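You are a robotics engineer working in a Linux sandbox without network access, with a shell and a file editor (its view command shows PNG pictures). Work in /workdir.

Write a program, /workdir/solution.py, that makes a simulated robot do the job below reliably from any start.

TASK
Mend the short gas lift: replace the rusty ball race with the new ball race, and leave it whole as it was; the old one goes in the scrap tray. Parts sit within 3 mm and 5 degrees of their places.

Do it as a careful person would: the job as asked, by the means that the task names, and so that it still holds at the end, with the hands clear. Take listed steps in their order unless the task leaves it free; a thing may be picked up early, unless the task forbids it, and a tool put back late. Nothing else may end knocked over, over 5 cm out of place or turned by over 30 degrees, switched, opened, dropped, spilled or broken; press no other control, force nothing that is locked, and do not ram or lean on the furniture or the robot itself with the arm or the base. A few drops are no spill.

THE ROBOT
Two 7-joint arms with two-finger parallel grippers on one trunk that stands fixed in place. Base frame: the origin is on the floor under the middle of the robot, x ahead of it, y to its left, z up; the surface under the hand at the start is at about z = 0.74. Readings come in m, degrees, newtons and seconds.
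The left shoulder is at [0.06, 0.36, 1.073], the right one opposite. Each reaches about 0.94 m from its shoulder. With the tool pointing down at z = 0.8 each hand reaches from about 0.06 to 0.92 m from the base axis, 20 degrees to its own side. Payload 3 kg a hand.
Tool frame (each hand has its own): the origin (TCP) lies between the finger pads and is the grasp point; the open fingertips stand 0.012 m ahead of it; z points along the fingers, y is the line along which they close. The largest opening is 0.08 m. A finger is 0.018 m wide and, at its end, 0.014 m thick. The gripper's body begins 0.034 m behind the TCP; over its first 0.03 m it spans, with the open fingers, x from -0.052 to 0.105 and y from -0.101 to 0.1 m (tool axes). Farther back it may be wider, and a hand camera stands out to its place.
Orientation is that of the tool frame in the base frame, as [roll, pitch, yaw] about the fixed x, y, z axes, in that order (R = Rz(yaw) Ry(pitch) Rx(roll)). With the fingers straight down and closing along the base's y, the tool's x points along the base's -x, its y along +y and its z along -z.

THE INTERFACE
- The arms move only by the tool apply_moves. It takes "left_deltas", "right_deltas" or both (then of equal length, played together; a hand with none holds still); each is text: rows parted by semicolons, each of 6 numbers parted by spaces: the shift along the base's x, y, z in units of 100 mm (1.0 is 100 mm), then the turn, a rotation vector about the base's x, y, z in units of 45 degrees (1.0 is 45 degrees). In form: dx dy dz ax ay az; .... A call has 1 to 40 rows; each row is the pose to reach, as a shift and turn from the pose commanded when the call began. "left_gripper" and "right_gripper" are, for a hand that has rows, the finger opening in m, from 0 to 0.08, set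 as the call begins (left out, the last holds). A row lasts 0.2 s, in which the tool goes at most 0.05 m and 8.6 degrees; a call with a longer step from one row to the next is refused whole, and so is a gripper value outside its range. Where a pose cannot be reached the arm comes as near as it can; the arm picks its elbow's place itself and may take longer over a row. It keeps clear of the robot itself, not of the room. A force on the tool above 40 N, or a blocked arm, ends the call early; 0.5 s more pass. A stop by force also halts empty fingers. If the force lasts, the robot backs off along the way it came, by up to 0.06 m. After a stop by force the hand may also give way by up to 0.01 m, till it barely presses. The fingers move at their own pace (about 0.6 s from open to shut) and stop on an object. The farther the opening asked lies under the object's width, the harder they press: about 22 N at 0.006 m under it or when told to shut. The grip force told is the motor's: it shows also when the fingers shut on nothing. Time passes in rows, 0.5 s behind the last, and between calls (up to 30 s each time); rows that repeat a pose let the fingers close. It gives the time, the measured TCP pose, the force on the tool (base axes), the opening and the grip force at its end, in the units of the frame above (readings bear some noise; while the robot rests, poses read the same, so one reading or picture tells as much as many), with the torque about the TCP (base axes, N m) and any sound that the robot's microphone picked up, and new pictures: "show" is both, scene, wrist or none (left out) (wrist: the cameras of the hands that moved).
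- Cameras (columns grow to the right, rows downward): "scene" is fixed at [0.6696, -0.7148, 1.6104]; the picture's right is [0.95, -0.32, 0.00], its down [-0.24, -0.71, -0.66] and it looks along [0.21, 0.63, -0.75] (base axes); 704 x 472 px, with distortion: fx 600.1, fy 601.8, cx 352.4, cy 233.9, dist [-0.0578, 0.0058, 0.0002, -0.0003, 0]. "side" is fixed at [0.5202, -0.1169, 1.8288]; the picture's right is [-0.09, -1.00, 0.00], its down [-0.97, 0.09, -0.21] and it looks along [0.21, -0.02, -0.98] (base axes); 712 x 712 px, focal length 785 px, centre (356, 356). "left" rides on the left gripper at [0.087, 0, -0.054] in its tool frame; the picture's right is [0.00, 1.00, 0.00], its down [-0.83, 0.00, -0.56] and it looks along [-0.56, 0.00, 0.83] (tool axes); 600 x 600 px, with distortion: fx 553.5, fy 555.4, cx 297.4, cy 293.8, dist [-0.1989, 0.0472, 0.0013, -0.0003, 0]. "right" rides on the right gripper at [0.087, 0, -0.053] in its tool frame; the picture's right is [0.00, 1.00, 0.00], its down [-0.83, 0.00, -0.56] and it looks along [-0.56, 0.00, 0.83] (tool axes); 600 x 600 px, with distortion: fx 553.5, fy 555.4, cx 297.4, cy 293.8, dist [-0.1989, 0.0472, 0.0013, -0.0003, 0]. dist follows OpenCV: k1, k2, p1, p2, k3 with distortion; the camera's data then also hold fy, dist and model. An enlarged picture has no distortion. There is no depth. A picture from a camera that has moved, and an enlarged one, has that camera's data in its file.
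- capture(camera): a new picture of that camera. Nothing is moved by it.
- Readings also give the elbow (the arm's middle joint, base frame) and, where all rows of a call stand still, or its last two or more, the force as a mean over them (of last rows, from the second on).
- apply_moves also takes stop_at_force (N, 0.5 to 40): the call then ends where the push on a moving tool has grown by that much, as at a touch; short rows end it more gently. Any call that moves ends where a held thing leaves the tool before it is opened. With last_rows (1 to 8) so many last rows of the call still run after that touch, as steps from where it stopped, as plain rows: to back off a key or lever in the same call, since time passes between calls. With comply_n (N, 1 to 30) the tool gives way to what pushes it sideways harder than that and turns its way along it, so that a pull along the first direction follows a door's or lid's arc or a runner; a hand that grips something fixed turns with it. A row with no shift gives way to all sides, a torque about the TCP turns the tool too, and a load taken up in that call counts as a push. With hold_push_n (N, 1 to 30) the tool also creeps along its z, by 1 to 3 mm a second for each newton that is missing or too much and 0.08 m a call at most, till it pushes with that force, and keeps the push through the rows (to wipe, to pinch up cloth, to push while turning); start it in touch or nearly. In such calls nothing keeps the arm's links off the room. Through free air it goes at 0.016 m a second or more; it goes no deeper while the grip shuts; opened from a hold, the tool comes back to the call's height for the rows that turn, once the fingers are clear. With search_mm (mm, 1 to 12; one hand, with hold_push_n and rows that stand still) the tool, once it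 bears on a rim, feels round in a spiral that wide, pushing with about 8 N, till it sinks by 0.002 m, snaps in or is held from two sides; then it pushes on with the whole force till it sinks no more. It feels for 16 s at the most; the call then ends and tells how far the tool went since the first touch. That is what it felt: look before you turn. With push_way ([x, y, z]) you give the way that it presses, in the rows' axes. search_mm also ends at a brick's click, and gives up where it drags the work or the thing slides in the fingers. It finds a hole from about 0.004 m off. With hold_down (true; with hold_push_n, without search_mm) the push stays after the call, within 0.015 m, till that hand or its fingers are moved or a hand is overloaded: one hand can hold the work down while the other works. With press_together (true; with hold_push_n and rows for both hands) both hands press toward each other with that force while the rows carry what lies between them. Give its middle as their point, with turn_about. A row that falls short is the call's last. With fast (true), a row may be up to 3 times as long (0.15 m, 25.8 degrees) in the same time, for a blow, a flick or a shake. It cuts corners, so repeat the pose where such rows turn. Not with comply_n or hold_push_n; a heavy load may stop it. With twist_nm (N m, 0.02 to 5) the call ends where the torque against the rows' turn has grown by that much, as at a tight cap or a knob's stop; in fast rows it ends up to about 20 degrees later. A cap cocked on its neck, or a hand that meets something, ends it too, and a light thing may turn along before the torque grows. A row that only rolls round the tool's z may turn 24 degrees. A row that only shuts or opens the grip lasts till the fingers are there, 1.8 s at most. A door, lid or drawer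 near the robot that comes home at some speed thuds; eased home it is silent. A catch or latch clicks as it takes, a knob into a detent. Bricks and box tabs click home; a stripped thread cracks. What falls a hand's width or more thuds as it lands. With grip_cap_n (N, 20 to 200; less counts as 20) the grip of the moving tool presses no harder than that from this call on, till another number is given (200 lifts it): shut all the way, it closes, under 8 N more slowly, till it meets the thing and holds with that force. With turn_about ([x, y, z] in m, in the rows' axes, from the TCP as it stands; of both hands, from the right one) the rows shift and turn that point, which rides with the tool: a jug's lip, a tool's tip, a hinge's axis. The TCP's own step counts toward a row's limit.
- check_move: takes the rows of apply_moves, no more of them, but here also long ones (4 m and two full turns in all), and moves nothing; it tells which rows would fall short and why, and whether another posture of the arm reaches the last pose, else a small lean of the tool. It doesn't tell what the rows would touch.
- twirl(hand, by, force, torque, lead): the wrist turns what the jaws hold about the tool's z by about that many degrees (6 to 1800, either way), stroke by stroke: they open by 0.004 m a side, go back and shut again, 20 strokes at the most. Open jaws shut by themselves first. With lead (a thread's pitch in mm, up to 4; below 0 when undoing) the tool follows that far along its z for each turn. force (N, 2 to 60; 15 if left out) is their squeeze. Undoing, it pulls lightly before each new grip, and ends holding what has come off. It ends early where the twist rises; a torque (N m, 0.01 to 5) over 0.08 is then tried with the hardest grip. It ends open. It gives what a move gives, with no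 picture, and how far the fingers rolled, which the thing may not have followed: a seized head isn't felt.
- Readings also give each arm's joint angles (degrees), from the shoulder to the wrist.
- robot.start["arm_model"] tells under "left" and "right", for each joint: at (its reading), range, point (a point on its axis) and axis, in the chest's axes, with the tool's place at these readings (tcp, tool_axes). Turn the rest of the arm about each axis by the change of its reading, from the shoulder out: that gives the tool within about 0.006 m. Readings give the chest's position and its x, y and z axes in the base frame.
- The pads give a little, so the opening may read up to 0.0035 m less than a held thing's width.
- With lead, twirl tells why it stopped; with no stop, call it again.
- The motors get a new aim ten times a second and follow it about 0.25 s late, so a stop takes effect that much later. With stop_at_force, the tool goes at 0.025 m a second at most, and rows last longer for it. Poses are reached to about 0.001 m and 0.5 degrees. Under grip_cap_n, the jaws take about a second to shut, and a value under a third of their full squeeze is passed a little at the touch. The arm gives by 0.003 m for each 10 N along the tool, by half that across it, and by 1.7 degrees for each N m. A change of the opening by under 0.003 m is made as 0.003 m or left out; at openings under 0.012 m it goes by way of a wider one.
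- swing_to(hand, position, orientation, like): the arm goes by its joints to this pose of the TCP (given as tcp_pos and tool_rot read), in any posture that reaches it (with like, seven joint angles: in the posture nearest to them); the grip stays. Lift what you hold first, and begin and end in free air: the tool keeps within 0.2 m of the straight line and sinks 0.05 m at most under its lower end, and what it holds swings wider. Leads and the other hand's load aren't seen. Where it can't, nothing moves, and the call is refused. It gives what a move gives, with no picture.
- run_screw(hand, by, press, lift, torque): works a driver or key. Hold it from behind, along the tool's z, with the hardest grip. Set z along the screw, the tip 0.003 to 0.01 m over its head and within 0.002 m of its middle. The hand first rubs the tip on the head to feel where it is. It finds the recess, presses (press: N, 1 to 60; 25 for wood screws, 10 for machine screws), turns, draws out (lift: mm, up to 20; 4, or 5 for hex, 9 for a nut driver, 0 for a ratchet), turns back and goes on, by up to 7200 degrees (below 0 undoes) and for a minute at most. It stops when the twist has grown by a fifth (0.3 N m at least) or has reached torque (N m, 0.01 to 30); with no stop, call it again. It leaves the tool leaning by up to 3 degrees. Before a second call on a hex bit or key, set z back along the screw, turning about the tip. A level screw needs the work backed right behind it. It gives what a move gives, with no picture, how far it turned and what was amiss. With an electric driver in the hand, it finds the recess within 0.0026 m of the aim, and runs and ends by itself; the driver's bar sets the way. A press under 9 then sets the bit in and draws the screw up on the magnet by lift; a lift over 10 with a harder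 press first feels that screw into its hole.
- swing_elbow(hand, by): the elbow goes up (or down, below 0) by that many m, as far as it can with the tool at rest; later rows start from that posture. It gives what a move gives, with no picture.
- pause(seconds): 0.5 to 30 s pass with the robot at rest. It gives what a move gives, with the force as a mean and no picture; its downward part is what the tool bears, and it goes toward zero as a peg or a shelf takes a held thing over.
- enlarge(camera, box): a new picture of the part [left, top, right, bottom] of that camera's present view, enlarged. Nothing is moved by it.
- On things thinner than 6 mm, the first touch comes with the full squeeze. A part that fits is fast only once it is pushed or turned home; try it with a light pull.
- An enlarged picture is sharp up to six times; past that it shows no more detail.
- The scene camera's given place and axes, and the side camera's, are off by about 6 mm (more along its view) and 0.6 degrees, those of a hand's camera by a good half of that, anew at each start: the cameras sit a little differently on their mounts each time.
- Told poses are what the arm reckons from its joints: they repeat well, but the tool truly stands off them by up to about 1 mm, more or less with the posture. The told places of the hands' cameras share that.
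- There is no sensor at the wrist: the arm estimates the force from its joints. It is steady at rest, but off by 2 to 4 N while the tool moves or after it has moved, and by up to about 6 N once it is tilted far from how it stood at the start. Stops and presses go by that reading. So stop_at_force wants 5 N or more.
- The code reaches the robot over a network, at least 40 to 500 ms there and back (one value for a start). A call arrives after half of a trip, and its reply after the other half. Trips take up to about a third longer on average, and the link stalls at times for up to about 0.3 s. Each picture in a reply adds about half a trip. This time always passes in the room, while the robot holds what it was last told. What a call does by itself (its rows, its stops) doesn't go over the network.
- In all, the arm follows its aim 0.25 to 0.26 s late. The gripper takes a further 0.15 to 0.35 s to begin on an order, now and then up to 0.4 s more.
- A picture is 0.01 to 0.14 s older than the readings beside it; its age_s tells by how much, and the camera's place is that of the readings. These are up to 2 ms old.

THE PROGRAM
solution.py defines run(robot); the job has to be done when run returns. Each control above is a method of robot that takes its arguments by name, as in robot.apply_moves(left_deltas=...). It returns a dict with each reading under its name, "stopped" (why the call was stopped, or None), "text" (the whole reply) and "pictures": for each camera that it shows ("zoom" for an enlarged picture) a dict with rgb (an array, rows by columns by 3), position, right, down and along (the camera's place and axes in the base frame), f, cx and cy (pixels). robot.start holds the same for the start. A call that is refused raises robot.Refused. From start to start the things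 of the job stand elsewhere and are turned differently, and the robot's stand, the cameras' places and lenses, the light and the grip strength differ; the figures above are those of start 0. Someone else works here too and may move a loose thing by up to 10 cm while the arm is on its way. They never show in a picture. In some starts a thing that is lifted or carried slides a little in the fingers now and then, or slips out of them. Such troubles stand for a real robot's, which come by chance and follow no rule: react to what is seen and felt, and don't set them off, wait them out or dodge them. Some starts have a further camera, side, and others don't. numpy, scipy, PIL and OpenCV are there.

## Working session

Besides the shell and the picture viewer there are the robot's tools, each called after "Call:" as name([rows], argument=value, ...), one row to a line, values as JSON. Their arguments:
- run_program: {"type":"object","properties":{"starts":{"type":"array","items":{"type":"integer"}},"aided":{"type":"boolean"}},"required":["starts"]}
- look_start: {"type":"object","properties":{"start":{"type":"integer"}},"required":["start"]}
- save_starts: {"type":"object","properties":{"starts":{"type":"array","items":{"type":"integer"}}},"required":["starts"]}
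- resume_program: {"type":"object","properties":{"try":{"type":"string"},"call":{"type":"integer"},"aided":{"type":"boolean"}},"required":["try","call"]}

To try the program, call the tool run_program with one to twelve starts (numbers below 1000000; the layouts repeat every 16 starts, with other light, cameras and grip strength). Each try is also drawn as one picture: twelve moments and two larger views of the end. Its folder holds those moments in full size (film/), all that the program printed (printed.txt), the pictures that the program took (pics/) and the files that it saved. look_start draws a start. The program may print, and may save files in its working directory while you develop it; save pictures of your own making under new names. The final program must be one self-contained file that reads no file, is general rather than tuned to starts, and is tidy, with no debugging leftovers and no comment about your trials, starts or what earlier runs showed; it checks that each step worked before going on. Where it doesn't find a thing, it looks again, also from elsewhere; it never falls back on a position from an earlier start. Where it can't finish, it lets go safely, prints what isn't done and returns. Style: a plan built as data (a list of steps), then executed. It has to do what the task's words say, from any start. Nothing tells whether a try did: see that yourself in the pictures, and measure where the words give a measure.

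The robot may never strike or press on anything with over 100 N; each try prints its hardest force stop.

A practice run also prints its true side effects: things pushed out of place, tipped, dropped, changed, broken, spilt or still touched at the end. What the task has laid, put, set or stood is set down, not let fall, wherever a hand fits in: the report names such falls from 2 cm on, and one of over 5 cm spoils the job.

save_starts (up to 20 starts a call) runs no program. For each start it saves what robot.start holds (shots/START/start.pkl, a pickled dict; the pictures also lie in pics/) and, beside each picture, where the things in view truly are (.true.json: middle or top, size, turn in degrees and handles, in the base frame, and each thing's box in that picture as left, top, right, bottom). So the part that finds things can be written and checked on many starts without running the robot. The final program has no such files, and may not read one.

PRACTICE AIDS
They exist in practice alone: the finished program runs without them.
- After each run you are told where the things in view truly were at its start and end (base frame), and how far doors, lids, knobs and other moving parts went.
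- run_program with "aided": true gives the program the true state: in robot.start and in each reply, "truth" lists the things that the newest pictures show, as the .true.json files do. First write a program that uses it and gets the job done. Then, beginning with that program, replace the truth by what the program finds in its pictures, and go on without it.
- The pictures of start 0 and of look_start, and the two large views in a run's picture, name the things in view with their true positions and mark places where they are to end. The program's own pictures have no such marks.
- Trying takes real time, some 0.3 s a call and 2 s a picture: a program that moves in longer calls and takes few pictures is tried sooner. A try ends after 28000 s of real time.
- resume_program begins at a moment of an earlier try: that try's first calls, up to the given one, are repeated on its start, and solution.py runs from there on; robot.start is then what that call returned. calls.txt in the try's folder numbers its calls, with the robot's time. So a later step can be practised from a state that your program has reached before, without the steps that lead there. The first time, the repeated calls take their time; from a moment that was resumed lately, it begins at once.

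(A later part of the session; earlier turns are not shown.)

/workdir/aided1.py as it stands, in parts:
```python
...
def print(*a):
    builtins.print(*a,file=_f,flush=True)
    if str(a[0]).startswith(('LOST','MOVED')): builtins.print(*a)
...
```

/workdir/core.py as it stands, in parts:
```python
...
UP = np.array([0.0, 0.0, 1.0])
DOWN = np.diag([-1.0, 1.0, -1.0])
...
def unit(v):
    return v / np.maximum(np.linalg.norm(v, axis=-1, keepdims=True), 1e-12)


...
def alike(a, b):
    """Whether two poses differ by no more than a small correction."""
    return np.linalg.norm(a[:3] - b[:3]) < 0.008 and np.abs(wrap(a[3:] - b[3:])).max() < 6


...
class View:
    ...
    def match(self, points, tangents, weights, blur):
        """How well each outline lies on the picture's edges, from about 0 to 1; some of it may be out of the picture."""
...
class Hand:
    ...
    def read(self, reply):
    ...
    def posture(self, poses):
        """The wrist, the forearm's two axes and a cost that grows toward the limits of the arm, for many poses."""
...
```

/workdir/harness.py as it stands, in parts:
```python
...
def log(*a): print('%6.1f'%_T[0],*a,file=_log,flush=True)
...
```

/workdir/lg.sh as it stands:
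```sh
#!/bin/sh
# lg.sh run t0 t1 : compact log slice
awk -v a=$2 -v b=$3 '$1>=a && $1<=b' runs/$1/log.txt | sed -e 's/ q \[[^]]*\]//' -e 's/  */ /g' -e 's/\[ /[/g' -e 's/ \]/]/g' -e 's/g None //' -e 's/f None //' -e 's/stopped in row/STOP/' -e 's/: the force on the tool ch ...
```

```bash
cd /workdir && cat > t19.py <<'EOF'
import re,glob,sys,pickle,numpy as np
from core import *
np.set_printoptions(suppress=True,linewidth=200,precision=2)
pat=re.compile(r'^\s*([\d.]+)\s+([lr]) n (\d+) g \S+ f \S+ \[([^\]]*)\] \[([^\]]*)\] F \[[^\]]*\] w \S+ q \[([^\]]*)\](.*)')
class H(Hand):
    def __init__(s,side): s.sign=1 if side=='l' else -1; s.shoulder=np.array([0.06,0.36*s.sign,1.073])
rows=[]
for d in sorted(glob.glob('runs/009_*')+glob.glob('runs/01*')):
    L=open(d+'/log.txt').read().split('\n'); last=None
    for i,l in enumerate(L):
        m=pat.match(l)
        if not m: continue
        p=np.array(m[4].split(),float); r=np.array(m[5].split(),float); q=np.array(m[6].split(),float)
        F=Rotation.from_euler('xyz',r,degrees=True).as_matrix()
        yaw,pitch,roll=Rotation.from_matrix(F@DOWN).as_euler('ZYX',degrees=True)
        pose=np.r_[p,yaw,-pitch,roll]; h=H(m[2]); w,back,_,c=h.posture(pose[None]); z=F[:,2]; b=back[0]
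        q6=np.degrees(np.arccos(-b@z)); q5=np.degrees(np.arccos(np.clip(unit(z-(z@b)*b)@unit(b[2]*b-UP),-1,1)))
        bad='did not get' in L[i+1]
        if (abs(pitch)>45 or bad) and (last is None or not alike(last,pose)):
            print(d[5:],m[1],m[2],p,'yaw %4.0f tilt %4.0f'%(yaw,-pitch),'model q5 %4.0f q6 %4.0f c %.1f'%(q5,q6,c[0]),q.astype(int),'BAD' if bad else '',m[7][:60] if bad else ''); last=pose
EOF
python3 t19.py | awk '{k=$1; if (/BAD/ || k!=pk || NR%3==0) print; pk=k}' | cut -c1-220 | head -150
```

```text
009_start0 183.4 r [ 0.88 -0.29  0.95] yaw   59 tilt    9 model q5    8 q6   79 c inf [ -2  68  18  30  -9  77 -54] BAD    
009_start0 185.5 r [ 0.88 -0.29  0.97] yaw   59 tilt    9 model q5    8 q6   81 c inf [ -1  69  16  26  -8  80 -54] BAD    
010_start14 299.8 r [ 0.66 -0.03  0.94] yaw  120 tilt   75 model q5   67 q6   95 c 2.1 [ -29   76   67   80    9   71 -106]  
010_start14 315.6 r [ 0.67 -0.03  0.93] yaw  119 tilt   75 model q5   68 q6   94 c 2.1 [ -28   76   66   80    9   70 -107]  
010_start14 332.4 r [ 0.67 -0.03  0.9 ] yaw  120 tilt   75 model q5   67 q6   95 c 2.2 [ -27   79   64   78    9   72 -109]  
010_start14 384.2 r [ 0.67 -0.03  0.94] yaw  120 tilt   70 model q5   64 q6   92 c 2.1 [ -24   65   56   81   20   71 -111]  
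010_start14 403.4 r [ 0.67 -0.03  0.9 ] yaw  120 tilt   70 model q5   64 q6   91 c 2.2 [ -22   69   54   79   19   71 -114]  
010_start14 427.2 r [ 0.67 -0.03  0.94] yaw  120 tilt   70 model q5   64 q6   92 c 2.1 [ -24   65   56   81   20   71 -111]  
010_start14 445.3 r [ 0.67 -0.03  0.9 ] yaw  120 tilt   71 model q5   65 q6   91 c 2.2 [ -22   69   54   79   19   71 -114]  
010_start14 470.2 r [ 0.67 -0.03  0.94] yaw  120 tilt   70 model q5   64 q6   92 c 2.1 [ -24   65   56   81   20   71 -111]  
010_start14 490.4 r [ 0.67 -0.03  0.9 ] yaw  120 tilt   71 model q5   65 q6   90 c 2.2 [ -22   69   54   79   19   70 -114]  
010_start14 514.8 r [ 0.67 -0.03  0.94] yaw  119 tilt   70 model q5   64 q6   92 c 2.1 [ -23   65   56   80   20   72 -111]  
010_start14 535.3 r [ 0.67 -0.03  0.9 ] yaw  121 tilt   71 model q5   65 q6   90 c 2.2 [ -23   68   55   81   20   68 -115]  
010_start14 559.6 r [ 0.67 -0.03  0.94] yaw  120 tilt   71 model q5   66 q6   91 c 2.1 [ -25   64   57   83   22   69 -112]  
010_start14 579.9 r [ 0.67 -0.03  0.9 ] yaw  121 tilt   71 model q5   66 q6   89 c 2.2 [ -23   69   55   81   20   68 -115]  
011_start102 128.0 r [ 0.69 -0.31  0.79] yaw   60 tilt  -48 model q5   32 q6   90 c 0.6 [ 28  61 -19  72 -17  84 -40]  
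011_start102 131.6 r [ 0.69 -0.3   0.76] yaw   60 tilt  -47 model q5   32 q6   87 c 0.5 [ 27  64 -18  70 -17  82 -39]  
011_start103 120.6 r [ 0.8  -0.07  0.93] yaw   30 tilt   -2 model q5    0 q6   83 c inf [ 17  68  16  30 -15  84  -5] BAD    
011_start105 65.2 r [ 0.69 -0.26  0.89] yaw   15 tilt  -45 model q5    4 q6  122 c inf [  9  71   4  31  -7 124  -4] BAD    
011_start105 217.9 r [0.8  0.01 0.8 ] yaw -105 tilt  -50 model q5   71 q6   40 c 1.7 [ 9 68 22 65 47 31 80]  
011_start105 229.9 r [ 0.79 -0.1   0.79] yaw  -99 tilt  -46 model q5   64 q6   48 c 1.2 [ 0 61 20 76 45 38 72]  
011_start106 153.9 l [ 0.8  -0.13  0.87] yaw   75 tilt  -65 model q5   90 q6   42 c 4.2 [14 76 35 49 53 30 63]  
011_start106 159.3 l [ 0.8  -0.13  0.85] yaw   75 tilt  -65 model q5   89 q6   43 c 5.2 [15 80 34 44 52 32 62]  
011_start106 169.3 l [ 0.8  -0.05  0.85] yaw   75 tilt  -65 model q5   92 q6   48 c 1.4 [ 2 72 38 63 58 31 52]  
011_start107 61.4 l [0.64 0.04 0.93] yaw  -30 tilt  -37 model q5    1 q6  118 c inf [ 25  70  15  26 -14 122   2] BAD    
011_start109 109.4 l [0.8  0.06 0.93] yaw  -30 tilt   -2 model q5    0 q6   86 c inf [ 18  71  15  25 -15  86  -5] BAD    
011_start111 57.2 l [0.64 0.09 0.97] yaw  -30 tilt  -42 model q5    3 q6  126 c inf [ 22  68  17  25 -17 130  -1] BAD    
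011_start112 129.8 r [ 0.8  -0.18  0.87] yaw  -77 tilt  -51 model q5   51 q6   80 c 2.5 [-6 62 15 58 38 75 65]  
011_start112 132.4 r [ 0.8  -0.18  0.91] yaw  -77 tilt  -51 model q5   51 q6   82 c 2.3 [-6 59 16 60 38 77 67]  
011_start113 71.9 r [ 0.69 -0.26  0.85] yaw   15 tilt  -45 model q5    4 q6  122 c inf [  8  76   7  28 -10 121  -4] BAD    
011_start113 249.8 r [ 0.72 -0.09  0.8 ] yaw -123 tilt  -50 model q5  104 q6   28 c 1.0 [ -33   75   51  100  -72    0 -186]  
011_start113 570.8 r [0.67 0.01 0.96] yaw    0 tilt   -0 model q5    0 q6   63 c 0.5 [164 -76 -93  79 -76  90  62] BAD    
012_start114 57.9 l [0.79 0.   0.79] yaw  106 tilt  -60 model q5   88 q6   44 c 1.1 [-1 72 35 69 53 28 65]  
012_start114 65.0 l [0.79 0.   0.89] yaw  106 tilt  -60 model q5   83 q6   45 c 1.2 [-3 59 35 78 53 30 71]  
012_start114 246.8 l [ 0.71 -0.01  0.82] yaw   74 tilt  -55 model q5   63 q6   67 c 1.0 [ 4 62 24 74 43 55 62]  
012_start114 290.3 r [ 0.72 -0.04  0.94] yaw -106 tilt  -60 model q5   85 q6   47 c 1.1 [ -3  37  26 101  76  36  58] BAD  stopped in row 28 (right hand): the force on the tool passe
012_start114 309.5 l [ 0.72 -0.02  0.83] yaw   75 tilt  -55 model q5   63 q6   66 c 1.0 [ 4 61 23 72 42 57 64]  
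012_start114 319.5 l [ 0.77 -0.    0.82] yaw   75 tilt  -55 model q5   59 q6   72 c 3.9 [ 6 72 21 52 39 65 69]  
012_start114 356.9 l [ 0.72 -0.03  0.83] yaw   74 tilt  -60 model q5   68 q6   69 c 1.0 [ 5 63 24 70 48 58 61]  
012_start114 366.7 l [0.76 0.   0.82] yaw   75 tilt  -60 model q5   64 q6   74 c 2.8 [ 4 70 21 56 44 66 64]  
012_start114 401.4 l [ 0.82 -0.02  0.86] yaw  107 tilt  -62 model q5   82 q6   48 c 1.7 [ 5 66 26 64 57 36 72] BAD  stopped in row 30 (left hand): the force on the tool passed
012_start114 403.9 l [ 0.82 -0.02  0.9 ] yaw  105 tilt  -62 model q5   81 q6   47 c 1.3 [ 5 61 26 67 57 36 74]  
012_start114 406.7 l [ 0.81 -0.01  0.85] yaw  107 tilt  -61 model q5   83 q6   46 c 1.5 [ 5 67 26 63 57 36 72] BAD    
012_start114 413.1 l [ 0.81 -0.02  0.82] yaw  106 tilt  -60 model q5   83 q6   45 c 1.7 [ 6 69 26 63 57 34 70]  
012_start114 450.6 l [0.7  0.01 0.86] yaw   75 tilt  -60 model q5   67 q6   70 c 0.9 [ 1 54 22 82 51 60 58]  
012_start114 529.2 l [ 0.72 -0.01  0.82] yaw   75 tilt  -55 model q5   64 q6   66 c 1.0 [10 60 13 72 52 60 60]  
012_start114 542.3 l [0.76 0.   0.78] yaw   75 tilt  -60 model q5   65 q6   73 c 4.2 [10 76 13 50 53 68 61]  
012_start115 115.8 l [0.79 0.08 0.84] yaw   76 tilt  -50 model q5   52 q6   75 c 3.9 [ 1 70 21 51 33 70 70]  
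012_start115 118.6 l [0.79 0.08 0.9 ] yaw   75 tilt  -50 model q5   51 q6   78 c 3.6 [ 0 63 21 54 33 71 73]  
012_start115 147.7 l [0.77 0.08 0.8 ] yaw   94 tilt  -60 model q5   76 q6   60 c 0.9 [-6 63 26 77 53 47 59]  
012_start115 368.7 r [0.7  0.18 0.81] yaw  165 tilt  -70 model q5   88 q6   58 c 2.4 [ 53  71  -8  57 -82  54 -58]  
012_start115 425.2 r [ 0.69 -0.2   0.79] yaw   75 tilt  -47 model q5   35 q6   87 c 0.6 [ 32  60 -12  71 -25  82 -41]  
012_start115 453.7 r [0.66 0.06 0.96] yaw -124 tilt  -64 model q5  126 q6   24 c inf [  11   44   15  103  -54  -33 -157]  
012_start115 460.2 r [0.66 0.07 0.96] yaw -120 tilt  -65 model q5  116 q6   29 c 1.0 [  -9   54   40   99  -72  -22 -160]  
012_start116 228.5 l [ 0.76 -0.18  0.8 ] yaw  180 tilt  -55 model q5   76 q6   33 c 5.1 [ 36  78  12  44 -85  38 -83]  
012_start116 235.5 l [ 0.75 -0.18  0.9 ] yaw  180 tilt  -55 model q5   71 q6   34 c 2.6 [ 32  64  16  56 -85  41 -86]  
012_start117 77.2 r [0.69 0.2  0.8 ] yaw  166 tilt  -75 model q5   91 q6   62 c 4.2 [ 54  78  -6  48 -85  60 -58]  
012_start117 85.6 r [0.69 0.2  0.9 ] yaw  166 tilt  -75 model q5   90 q6   62 c 1.7 [ 53  63  -3  61 -87  61 -60]  
012_start117 366.8 l [0.69 0.22 0.95] yaw   75 tilt  -45 model q5   46 q6   74 c 0.9 [-22  35  30  97  31  65  62]  
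012_start117 398.5 l [0.7  0.24 0.83] yaw   71 tilt  -55 model q5   50 q6   81 c 0.8 [-24  54  29  86  29  69  52]  
012_start118 122.8 l [ 0.81 -0.05  0.85] yaw  -75 tilt   50 model q5   65 q6   41 c 2.5 [ -6  79  54  63 -11  28 -66]  
012_start118 130.6 l [ 0.81 -0.05  0.95] yaw  -75 tilt   50 model q5   60 q6   44 c 1.7 [ -8  69  55  68 -10  32 -61]  
012_start118 177.7 r [ 0.8  -0.04  0.87] yaw -106 tilt  -65 model q5   88 q6   51 c 1.0 [-8 61 37 78 57 33 64]  
012_start118 349.5 r [ 0.65 -0.06  0.81] yaw -106 tilt  -60 model q5  104 q6   45 c 0.7 [ -3  44  26 108  95  34  32]  
012_start118 359.9 r [ 0.65 -0.06  0.81] yaw  -96 tilt  -60 model q5   90 q6   53 c 0.7 [  0  45  21 105  81  42  39]  
012_start119 149.1 r [ 0.83 -0.11  0.85] yaw  -90 tilt  -40 model q5   45 q6   63 c 3.4 [ 1 66 18 55 28 58 83] BAD  stopped in row 25 (right hand): the force on the tool passe
012_start120 395.3 l [0.8  0.2  0.84] yaw  120 tilt  -50 model q5   80 q6   38 c 1.1 [-14  50  29  92  58  24  68]  
012_start120 403.0 l [0.8  0.2  0.94] yaw  120 tilt  -50 model q5   71 q6   40 c 1.3 [-14  39  26  96  55  29  78]  
012_start120 495.3 l [0.72 0.08 1.01] yaw  160 tilt  -76 model q5  171 q6   24 c inf [ -34   42   62  112 -164   34  -49] BAD    
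012_start120 499.6 l [0.72 0.07 0.99] yaw  164 tilt  -80 model q5  163 q6   33 c 0.3 [ -15   30   42  114 -164   42  -31]  
012_start120 505.5 l [0.72 0.07 0.95] yaw  167 tilt  -80 model q5  164 q6   37 c 0.2 [  44   29  -19  112 -164   39   -1] BAD    
012_start120 519.0 l [0.72 0.07 0.85] yaw  165 tilt  -80 model q5  166 q6   47 c 0.1 [  38   40  -12  110 -164   49   -1]  
012_start121 123.1 l [0.79 0.02 0.85] yaw  -89 tilt   50 model q5   62 q6   56 c 1.8 [-17  75  56  71  -5  41 -84]  
012_start121 126.3 l [0.78 0.02 0.91] yaw  -90 tilt   50 model q5   59 q6   59 c 1.7 [-18  70  57  74  -4  43 -81]  
012_start121 159.9 r [ 0.79 -0.01  0.8 ] yaw  -89 tilt  -50 model q5   62 q6   56 c 2.0 [ 8 67 18 62 45 48 73]  
012_start121 277.0 l [0.8  0.05 0.88] yaw  104 tilt  -65 model q5   86 q6   53 c 1.0 [ 3 55 17 77 76 44 58]  
012_start121 323.6 l [0.8  0.05 0.92] yaw  104 tilt  -65 model q5   85 q6   53 c 1.1 [ 2 51 19 80 73 44 61]  
012_start121 383.9 l [0.8  0.05 0.88] yaw  104 tilt  -65 model q5   87 q6   52 c 1.0 [ 3 55 18 77 75 44 58]  
012_start121 430.5 l [0.8  0.05 0.91] yaw  106 tilt  -65 model q5   85 q6   52 c 1.1 [ 2 51 20 79 73 43 62]  
012_start121 490.6 l [0.8  0.05 0.88] yaw  105 tilt  -66 model q5   88 q6   53 c 1.0 [ 1 56 20 77 74 43 58]  
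012_start121 537.7 l [0.8  0.05 0.91] yaw  105 tilt  -65 model q5   85 q6   52 c 1.1 [ 1 52 21 79 71 43 62]  
012_start123 57.6 l [0.69 0.05 0.92] yaw  165 tilt  -75 model q5  160 q6   35 c 0.3 [  24   29    4  114 -160   40  -14]  
012_start123 59.4 l [0.69 0.05 0.8 ] yaw  166 tilt  -75 model q5  161 q6   46 c 0.2 [  25   43    4  110 -163   50  -11]  
012_start123 279.5 r [0.66 0.06 0.85] yaw  135 tilt  -45 model q5   52 q6   63 c 1.0 [ 34  52  14  78 -63  68 -58]  
012_start123 333.8 r [ 0.67 -0.08  0.99] yaw -135 tilt  -70 model q5  137 q6   29 c 0.7 [ -52   80   80  113 -149   15 -112]  
012_start123 354.2 r [ 0.67 -0.07  0.95] yaw -134 tilt  -70 model q5  138 q6   33 c 0.6 [ -52   85   77  112 -155   15 -111]  
012_start123 376.2 r [ 0.66 -0.07  0.99] yaw -136 tilt  -70 model q5  138 q6   29 c 0.7 [ -52   77   78  113 -150   14 -108]  
012_start123 396.8 r [ 0.67 -0.07  0.95] yaw -136 tilt  -70 model q5  140 q6   32 c 0.6 [ -51   81   76  111 -156   14 -106]  
012_start123 421.6 r [ 0.66 -0.07  0.99] yaw -135 tilt  -70 model q5  138 q6   29 c 0.7 [ -51   75   78  113 -153   13 -103]  
012_start123 442.3 r [ 0.67 -0.08  0.95] yaw -134 tilt  -70 model q5  140 q6   32 c 0.6 [ -51   82   77  112 -157   15 -106]  
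012_start123 463.7 r [ 0.66 -0.07  0.99] yaw -135 tilt  -70 model q5  138 q6   29 c 0.7 [ -51   75   78  112 -152   13 -104]  
012_start123 486.9 r [ 0.67 -0.07  0.95] yaw -135 tilt  -70 model q5  138 q6   33 c 0.6 [ -51   82   77  111 -156   14 -107]  
012_start123 508.5 r [ 0.66 -0.07  0.99] yaw -136 tilt  -70 model q5  139 q6   28 c 0.6 [ -52   76   78  113 -152   13 -104]  
012_start123 529.4 r [ 0.66 -0.08  0.95] yaw -135 tilt  -70 model q5  140 q6   32 c 0.6 [ -51   81   76  112 -157   14 -105]  
012_start123 551.0 r [ 0.66 -0.07  0.99] yaw -135 tilt  -70 model q5  138 q6   29 c 0.7 [ -52   77   79  113 -150   13 -108]  
012_start123 574.2 r [ 0.66 -0.08  0.95] yaw -136 tilt  -70 model q5  140 q6   32 c 0.6 [ -51   81   76  112 -156   14 -105]  
012_start123 595.7 r [ 0.66 -0.08  0.99] yaw -135 tilt  -70 model q5  138 q6   29 c 0.7 [ -52   78   79  113 -151   14 -108]  
012_start123 616.2 r [ 0.67 -0.08  0.95] yaw -136 tilt  -70 model q5  140 q6   32 c 0.6 [ -51   82   76  112 -157   14 -105]  
012_start123 640.2 r [ 0.66 -0.07  0.99] yaw -135 tilt  -70 model q5  138 q6   29 c 0.7 [ -52   77   79  113 -150   14 -108]  
012_start123 661.1 r [ 0.67 -0.08  0.95] yaw -135 tilt  -70 model q5  140 q6   32 c 0.6 [ -51   82   77  112 -157   15 -106]  
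012_start123 682.5 r [ 0.67 -0.08  0.99] yaw -135 tilt  -70 model q5  137 q6   29 c 0.7 [ -52   77   78  112 -150   14 -108]  
012_start123 705.9 r [ 0.66 -0.08  0.95] yaw -134 tilt  -70 model q5  139 q6   33 c 0.6 [ -51   81   76  112 -157   14 -105]  
012_start123 727.8 r [ 0.66 -0.08  0.99] yaw -135 tilt  -70 model q5  137 q6   29 c 0.7 [ -52   76   78  113 -150   14 -108]  
012_start123 748.8 r [ 0.66 -0.08  0.95] yaw -135 tilt  -70 model q5  140 q6   32 c 0.6 [ -51   82   76  112 -157   14 -105]  
012_start123 770.3 r [ 0.66 -0.08  0.99] yaw -135 tilt  -70 model q5  137 q6   29 c 0.7 [ -52   77   79  113 -151   14 -107]  
012_start123 794.7 r [ 0.66 -0.07  0.95] yaw -134 tilt  -70 model q5  141 q6   32 c 0.6 [ -51   81   76  112 -157   14 -105]  
012_start123 816.6 r [ 0.66 -0.08  0.99] yaw -135 tilt  -69 model q5  137 q6   28 c 0.7 [ -52   77   78  113 -149   14 -109]  
012_start123 838.0 r [ 0.67 -0.08  0.95] yaw -135 tilt  -70 model q5  140 q6   32 c 0.6 [ -51   82   77  112 -157   14 -106]  
012_start123 862.1 r [ 0.66 -0.08  0.99] yaw -134 tilt  -70 model q5  138 q6   29 c 0.7 [ -51   74   78  112 -152   13 -104]  
012_start123 883.2 r [ 0.67 -0.08  0.95] yaw -136 tilt  -70 model q5  142 q6   31 c 0.5 [ -51   82   77  112 -156   15 -106]  
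012_start123 904.9 r [ 0.67 -0.08  0.99] yaw -135 tilt  -70 model q5  137 q6   29 c 0.7 [ -51   75   78  112 -152   13 -104]  
012_start123 927.7 r [ 0.67 -0.08  0.95] yaw -135 tilt  -70 model q5  140 q6   32 c 0.6 [ -51   82   77  112 -157   14 -106]  
012_start123 948.8 r [ 0.67 -0.07  0.99] yaw -136 tilt  -70 model q5  139 q6   28 c 0.6 [ -51   76   78  112 -153   14 -104]  
012_start123 969.4 r [ 0.66 -0.08  0.95] yaw -135 tilt  -70 model q5  142 q6   31 c 0.5 [ -51   82   77  112 -156   15 -107]  
012_start123 990.6 r [ 0.67 -0.08  0.99] yaw -134 tilt  -70 model q5  137 q6   29 c 0.7 [ -51   75   78  112 -152   13 -104]  
012_start123 1014.9 r [ 0.66 -0.07  0.95] yaw -135 tilt  -70 model q5  140 q6   32 c 0.6 [ -51   82   77  112 -156   14 -107]  
012_start123 1036.7 r [ 0.66 -0.07  0.99] yaw -136 tilt  -70 model q5  137 q6   29 c 0.7 [ -51   75   78  112 -152   13 -104]  
012_start123 1058.0 r [ 0.66 -0.08  0.95] yaw -135 tilt  -70 model q5  140 q6   32 c 0.6 [ -51   82   76  112 -156   14 -107]  
012_start123 1082.5 r [ 0.66 -0.08  0.99] yaw -135 tilt  -70 model q5  137 q6   29 c 0.7 [ -51   75   78  112 -152   13 -104]  
012_start123 1103.4 r [ 0.66 -0.08  0.95] yaw -134 tilt  -70 model q5  139 q6   33 c 0.6 [ -51   82   76  112 -156   14 -107]  
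012_start123 1124.7 r [ 0.66 -0.07  0.99] yaw -135 tilt  -70 model q5  138 q6   29 c 0.7 [ -51   76   78  112 -152   13 -104]  
012_start123 1150.0 r [ 0.62 -0.15  0.95] yaw  -16 tilt  -63 model q5   29 q6  126 c 2.7 [-21  85  81  53 -27 126  64]  
012_start123 1162.3 r [ 0.78 -0.1   0.83] yaw  -90 tilt  -61 model q5   72 q6   66 c 1.0 [-29  82  62  76   0  44  84]  
012_start124 144.0 r [ 0.8  -0.11  0.84] yaw -120 tilt  -50 model q5   83 q6   32 c 1.2 [ -37   90   69   86  -66   21 -208]  
012_start124 147.8 r [ 0.8  -0.11  0.9 ] yaw -120 tilt  -50 model q5   77 q6   33 c 1.3 [ -39   85   72   90  -64   24 -205]  
012_start124 201.7 r [ 0.78 -0.04  0.87] yaw  -90 tilt  -64 model q5   76 q6   63 c 1.0 [ 1 59 21 71 59 54 62]  
012_start125 58.7 r [ 0.81 -0.02  0.91] yaw -156 tilt  -63 model q5  152 q6   13 c inf [  10   54   16   68 -157    5  -36]  
012_start125 61.5 r [ 0.82 -0.02  0.82] yaw -134 tilt  -70 model q5  135 q6   28 c 0.7 [  -3   94   47   33 -132  -20 -111] BAD  stopped in row 10 (right hand): the force on the tool passe
013_start114 58.5 l [0.79 0.   0.79] yaw  106 tilt  -60 model q5   87 q6   45 c 1.1 [-1 71 35 69 53 29 65]  
013_start114 302.3 r [ 0.66 -0.02  0.95] yaw   -0 tilt   50 model q5   84 q6   32 c 1.6 [ 61  29 -33 112 -72  20 104]  
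013_start114 318.6 r [ 0.66 -0.02  0.92] yaw    0 tilt   50 model q5   88 q6   31 c 1.7 [ 61  32 -34 111 -76  18 110]  
013_start114 367.0 r [ 0.67 -0.03  0.92] yaw  105 tilt   64 model q5   70 q6   73 c 2.1 [ -33   66   65   98   12   46 -102]  
013_start114 377.1 r [ 0.67 -0.03  1.05] yaw  105 tilt   65 model q5   68 q6   78 c 1.9 [-37  56  72  97  15  52 -95]  
013_start114 430.9 r [0.74 0.09 0.94] yaw  150 tilt  -50 model q5   57 q6   60 c 1.5 [ 35  54  12  64 -67  63 -76]  
013_start114 473.2 r [0.67 0.06 0.8 ] yaw  167 tilt  -50 model q5   85 q6   37 c 1.1 [ 34  49   6  92 -89  40 -56]  
013_start118 124.2 r [ 0.81 -0.11  0.83] yaw  -90 tilt  -50 model q5   58 q6   63 c 1.9 [-4 66 23 63 36 54 74]  
013_start118 131.6 r [ 0.82 -0.11  0.93] yaw  -90 tilt  -50 model q5   56 q6   66 c 1.4 [-5 55 24 67 36 58 79]  
013_start118 249.6 r [ 0.84 -0.14  0.81] yaw -105 tilt  -55 model q5   72 q6   52 c 1.2 [-5 66 22 67 52 43 69]  
013_start118 406.2 r [ 0.78 -0.04  0.8 ] yaw  -95 tilt  -50 model q5   67 q6   51 c 1.1 [-10  71  42  73  18  35  84]  
013_start120 268.6 l [0.8  0.2  0.84] yaw  120 tilt  -50 model q5   79 q6   38 c 1.2 [-12  50  26  91  60  26  68]  
013_start120 276.0 l [0.8  0.2  0.94] yaw  120 tilt  -50 model q5   70 q6   41 c 1.3 [-12  38  24  95  56  31  78]  
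013_start120 358.0 l [0.71 0.08 0.85] yaw  135 tilt  -70 model q5  143 q6   37 c 0.4 [ -44   97   73   95 -164   10 -113]  
013_start121 122.2 l [0.79 0.03 0.85] yaw  -90 tilt   50 model q5   62 q6   57 c 1.9 [-19  80  61  70 -14  42 -80]  
013_start121 132.7 l [0.79 0.03 1.05] yaw  -90 tilt   50 model q5   54 q6   66 c 1.6 [-22  64  68  71 -12  53 -70]  
013_start121 252.1 l [0.8  0.06 0.88] yaw  -90 tilt   55 model q5   64 q6   62 c 2.0 [-21  76  60  70  -3  46 -87]  
013_start123 57.6 l [0.69 0.04 0.92] yaw  164 tilt  -75 model q5  158 q6   36 c 0.3 [  24   29    4  114 -159   39  -15]  
013_start123 59.4 l [0.69 0.05 0.8 ] yaw  166 tilt  -75 model q5  161 q6   46 c 0.2 [  25   44    4  110 -163   50  -11]  
013_start123 281.1 r [ 0.72 -0.04  1.03] yaw   68 tilt  -20 model q5   13 q6  108 c inf [ 30  62   1  25 -13 108 -40] BAD    
013_start123 400.6 r [ 0.66 -0.09  0.96] yaw   75 tilt   50 model q5   84 q6   32 c 1.9 [ -22   27   48  118   70   17 -119]  
013_start125 60.1 r [ 0.81 -0.02  0.91] yaw -156 tilt  -63 model q5  139 q6    9 c inf [  11   54   15   68 -155    5  -37]  
```

```bash
cd /workdir && ./lg.sh 013_start123 255 295 200; echo ------; ./lg.sh 013_start129 120 160 230
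```

```text
 257.2 r n 33 [0.6651 -0.0752 0.9528] [180. -0. -180.] F [-1.1, 0.7, -0.3] w 0.0256 
 257.2 fit v39 WASHER [0.6654 -0.0754 0.9422] [0. -0. 1.] m 0.72 d [-0.3 -0.2 -0.2] col [0.05 -0.11 -0.11] TRUE thrust washer err [0.4 -0.4 0.2] tilt 0 0.4s
 257.2 fit v39 ROD_TIP [0.6647 -0.0753 0.9229] [0. 0. 1.] m 0.68 d [-0.7 -0.4 -0.1] col [0.05 -0.1 -0.08] 0.0s
 261.0 r n 13 f 10 [0.6648 -0.075 0.9077] [-180. 0. 180.] F [-1.6, -1.8, 4.2] w 0.0256 
 261.0 thread True [0.4 0.1 -0.5] [-1.6 -1.8 4.2]
 262.6 r n 1 g 0.0392 [0.6648 -0.0749 0.9077] [-180. 0. 180.] F [-0.4, -1.0, -0.2] w 0.0397 
 263.8 r n 3 [0.6641 -0.0758 0.9503] [-180. 0. 180.] F [-0.1, -1.0, 0.3] w 0.0397 
 263.8 fit v40 WASHER [0.6651 -0.0752 0.8977] [0. 0. 1.] m 0.59 d [-0.1 0.1 0.6] col [0.03 -0.06 -0.17] TRUE thrust washer err [0.1 -0.2 0.7] tilt 0 0.5s
 263.8 ==== STEP bring ('tube', 'rod')
 263.8 TAKE tube rod [0.7837 -0.1009 0.7923] [0. 0. 1.]
 263.8 plan tube rod right [0.7837 -0.1009 0.8373 15. 0. 0.] 0.1s
 267.2 r n 8 g 0.0679 [0.7842 -0.1001 0.8778] [180. -0. -165.] F [0.0, -1.1, -0.8] w 0.0676 
 267.2 fit v41 TUBE [0.7834 -0.1009 0.7919] [0. 0. 1.] m 0.74 d [-0.3 0. -0.4] col [0.06 -0.1 -1.23] TRUE outer tube err [0.4 0.1 -1.1] tilt 0 0.7s
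 267.2 plan tube rod right [0.7834 -0.1009 0.8369 15. 0. 0.] 0.1s
 271.1 r n 12 f 7 [0.7832 -0.1009 0.8365] [180. 0. -165.] F [-0.9, 0.0, -0.2] w 0.0676 
 272.8 r n 1 g 0.0 [0.7832 -0.101 0.8365] [180. 0. -165.] F [-0.9, -0.2, -0.4] w 0.05 
 273.8 r n 2 [0.7832 -0.101 0.8365] [180. 0. -165.] F [-0.8, 0.0, -0.4] w 0.05 
 275.4 r n 5 [0.7829 -0.1015 0.8712] [180. 0. -165.] F [-0.8, 0.7, -1.8] w 0.05 
 275.4 PUT tube rod bay [0.784 -0.1 0.74]
 275.4 fit v42 TUBE [0.7836 -0.1014 0.8272] [0.01 -0. 1.] m 0.70 d [0.6 -0. 1.] col [0.06 -0.08 -1.18] TRUE outer tube err [0.6 -0.4 -0.8] tilt 0 0.7s
 281.1 r n 38 [0.7152 -0.0387 1.0331] [-180. -20. -112.] F [-1.0, -0.2, -2.3] w 0.05 
 281.1 SETBACK the arm did not get where it was sent
 281.1 PUT tube rod bay [0.784 -0.1 0.74]
 281.1 fit v43 TUBE [0.7093 -0.0525 0.9906] [0.12 0.32 0.94] m 0.67 d [-0.9 -0.4 -0.8] col [0.03 -0.03 -1.17] TRUE outer tube err [-0.7 0.5 -0.4] tilt 20 0.6s
 285.2 r n 11 [0.6638 -0.0762 1.0364] [-180. 1. -150.] F [-1.2, -1.0, -1.2] w 0.05 
 285.2 fit v44 TUBE [0.6645 -0.076 0.9923] [-0. -0. 1.] m 0.68 d [0.4 -0.5 0.9] col [0.03 -0.03 -1.14] TRUE outer tube err [0.5 0. -0.7] tilt 0 0.7s
 294.3 r n 37 f 10 [0.6644 -0.0752 0.8957] [180. 1. -150.] F [-2.0, -0.8, 0.7] w 0.05 STOP 37 (right hand) touch
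 294.3 thread True [0.3 0.2 -0.5] [-2. -0.8 0.7]
------
 130.5 r n 7 g 0.0452 [0.6652 0.0256 0.9584] [-180. -0. -180.] F [-0.9, -0.6, 0.3] w 0.0449 
 130.5 fit v21 WASHER [0.6639 0.0258 0.9095] [0. 0. 1.] m 0.53 d [-1.5 0. 1.3] col [0.05 -0.1 -0.18] TRUE thrust washer err [-1.1 0.8 1.5] tilt 0 0.4s
 130.5 plan top washer bay right [0.6639 0.0258 0.9196 0. 0. 0.] 0.1s
 134.6 r n 11 f 7 [0.6647 0.0261 0.9192] [-180. 0. -180.] F [-1.4, -0.5, 1.4] w 0.0449 
 136.6 r n 1 g 0.0 [0.6647 0.0259 0.9194] [-180. 0. -180.] F [-1.1, -0.3, 1.2] w 0.0261 
 137.8 r n 2 [0.6647 0.0259 0.9194] [-180. 0. -180.] F [-1.2, -0.3, 1.1] w 0.0261 
 139.6 r n 5 [0.6642 0.0254 0.9527] [-180. 0. -180.] F [-0.2, -1.3, -1.5] w 0.0261 
 139.6 PUT top washer bay bay [0.704 -0.26 0.7396]
 139.6 fit v22 WASHER [0.6646 0.0257 0.9414] [-0. 0. 1.] m 0.57 d [0.4 0.3 -1.1] col [0.05 -0.11 -0.22] TRUE thrust washer err [-0.4 0.7 0.4] tilt 0 0.4s
 144.1 r n 30 [0.6841 -0.1174 0.8943] [-180. 0. -180.] F [-0.5, 1.0, 2.1] w 0.016 STOP 14 (right hand): the held thing left the tool; the commanded pose is now th thud 
 144.1 SETBACK the arm did not get where it was sent
 144.1 PUT top washer bay bay [0.704 -0.26 0.7396]
 144.1 fit v23 WASHER [0.6874 -0.1182 0.884] [-0. 0. 1.] m 0.09 d [2.8 -1.1 1.] col [0.03 -0.03 -1.25] 0.5s
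 144.1 fit v23 WASHER [0.6796 -0.1168 0.8865] [0.65 -0.01 0.76] m 0.34 d [0.7 0.2 2.2] col [0.02 -0.02 -1.23] 0.4s
 144.1 fit v23 WASHER [0.6903 -0.1128 0.8872] [-0.5 0. 0.86] m 0.10 d [0.1 4.3 2.5] col [0.04 -0.03 -1.27] 0.5s
 144.1 fit v23 WASHER [0.6762 -0.1232 0.8892] [0.65 -0.02 0.76] m 0.29 d [1.7 -6.2 1.] col [0.03 -0.03 -1.19] 0.4s
 144.1 fit v23 WASHER [0.6963 -0.1197 0.884] [-0.87 -0. 0.5] m 0.10 d [2.2 -2.6 -5.1] col [0.03 -0.03 -1.28] 0.5s
 151.4 r n 18 [0.7036 -0.2606 0.7902] [-180. 0. -180.] F [-0.4, 2.0, 1.2] w 0.0 
 151.4 SETBACK the part slipped out of the fingers
 152.9 r n 1 g 0.01 [0.7036 -0.2605 0.7902] [-180. -0. 180.] F [-0.2, 0.8, 0.9] w 0.0101 
 154.5 r n 4 [0.7034 -0.2606 0.8295] [-180. -0. 180.] F [-0.2, -1.0, -1.5] w 0.0101 
 154.5 SEARCH top washer [0.7036 -0.2606 0.7902]
```

```bash
cd /workdir && cat t13.py; ls runs/013_start125; head -40 runs/013_start125/calls.txt | cut -c1-150
```

```text
# offline: coverage of recovery grasps over the table
from vw import *
import glob,sys,time
class R: pass
def mk(run):
    n=int(run.split('start')[1])%16
    V=[v for v in views(run) if v.dist.any()][:8]
    r=R(); r.start=pickle.load(open(f'shots/{n}/start.pkl','rb')); job=Job(r); b=job.bench
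    b.find_lift(V); b.map_table(V); b.find_tray(V); b.find_new_race(V); b.choose_bays(b.parts['tube'])
    for k in ('cap','top washer','tube','upper washer'):
        p=b.parts[k]; b.choose_bays(p); p.middle=p.bays[0]+UP*p.shape.height/2
    return job,b
if __name__=='__main__':
  ims=[];lab=[]
  rng=np.random.default_rng(0)
  for run in sys.argv[1:]:
    job,b=mk(run)
    for name,state in (('tube','lie'),('cap','lie'),('cap','down'),('upper washer','lie'),('upper washer','up')):
        p=b.parts[name]; keep=p.middle,p.axis; t=time.time()
        im=np.dstack([b.bare*60+b.top*40]*3).astype(np.uint8); px=lambda q:(int((q[1]+.9)/CELL),int((q[0]-.4)/CELL))
        cnt={}
        for k in range(70):
            xy=b.lift[:2]+rng.normal(size=2)*[.13,.17]*(0.4 if k<15 else 1)+[.04,0]*np.array(k>=15)
            a={'lie':level(rng.uniform(0,360)),'down':-UP,'up':UP}[state]
            on_plate=np.abs(xy-b.lift[:2]).max()<.055
            p.middle=np.r_[xy,b.table+p.shape.depth(a)+.012*on_plate]; p.axis=a
            if xy[0]<b.lift[0]-.085 or xy[0]>.95 or abs(xy[1])>.7: continue
            if p.distance(b.lift+UP*.02)<.02 or any(o.distance(p.middle)<p.shape.radius for o in b.obstacles(p)[2:]): continue
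            b.choose_bays(p)
            try:
                ch=b.plan(p,'rod',2*p.shape.radius+(.018 if p.neck else .011),[])
                if not ch:
                    h,q=b.pressing_pose(p); sh=b.drag_shift(h,p,q); cnt['drag']=cnt.get('drag',0)+1
                    cv2.circle(im,px(p.middle),3,(255,255,255),-1); cv2.line(im,px(p.middle),px(p.middle+sh[:3]),(255,255,255),1); continue
                h,g,hold=ch
                if np.isfinite(b.release(h,p,hold,'rod')[0]): res='rod'
                else:
                    c,q=b.release(h,p,hold,'bay'); az=(frames(q)@hold.axis)[2]; az=abs(az) if p.reversible else az
                    res='up' if az>.7 else 'lie' if az>-.7 else 'down'
            except Stuck: res='X'
            cnt[res]=cnt.get(res,0)+1
            col={'rod':(0,255,0),'up':(255,255,0),'lie':(0,255,255),'down':(255,0,255),'X':(0,0,255)}[res]
            cv2.circle(im,px(p.middle),3,col,-1); cv2.line(im,px(p.middle),px(p.middle+a*.03),col,1)
        p.middle,p.axis=keep; print(run,name,state,cnt,'%.0fs'%(time.time()-t),flush=True)
        c=px(b.lift)[0]; ims.append(im[70:300,c-190:c+190]); lab.append(name+' '+state)
  cv2.imwrite('v/a.png',mont(ims,5,None,lab))
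calls.txt
film
film.png
log.txt
pics
printed.txt
solution.py
views.pkl
1 2.7 s apply_moves
2 4.9 s apply_moves
3 5.1 s capture
4 6.7 s apply_moves
5 6.9 s enlarge
6 9.8 s apply_moves
7 9.9 s capture
8 12.5 s apply_moves
9 12.7 s capture
10 15.5 s apply_moves
11 15.7 s capture
12 18.5 s apply_moves
13 21.5 s apply_moves
14 21.6 s capture
15 23.2 s apply_moves
16 23.4 s enlarge
17 26.2 s apply_moves
18 26.3 s capture
19 28.7 s apply_moves
20 28.9 s capture
21 31.7 s apply_moves
22 31.9 s capture
23 40.9 s apply_moves
24 41.1 s enlarge
25 44.6 s apply_moves
26 46.0 s apply_moves
27 47.1 s apply_moves
28 50.6 s apply_moves
29 50.7 s enlarge
30 60.1 s apply_moves
31 62.9 s apply_moves
32 63.1 s enlarge
33 64.7 s apply_moves
34 64.9 s enlarge
35 66.6 s apply_moves
36 66.8 s enlarge
37 68.4 s apply_moves
38 68.5 s enlarge
39 70.2 s apply_moves
40 70.3 s enlarge
```

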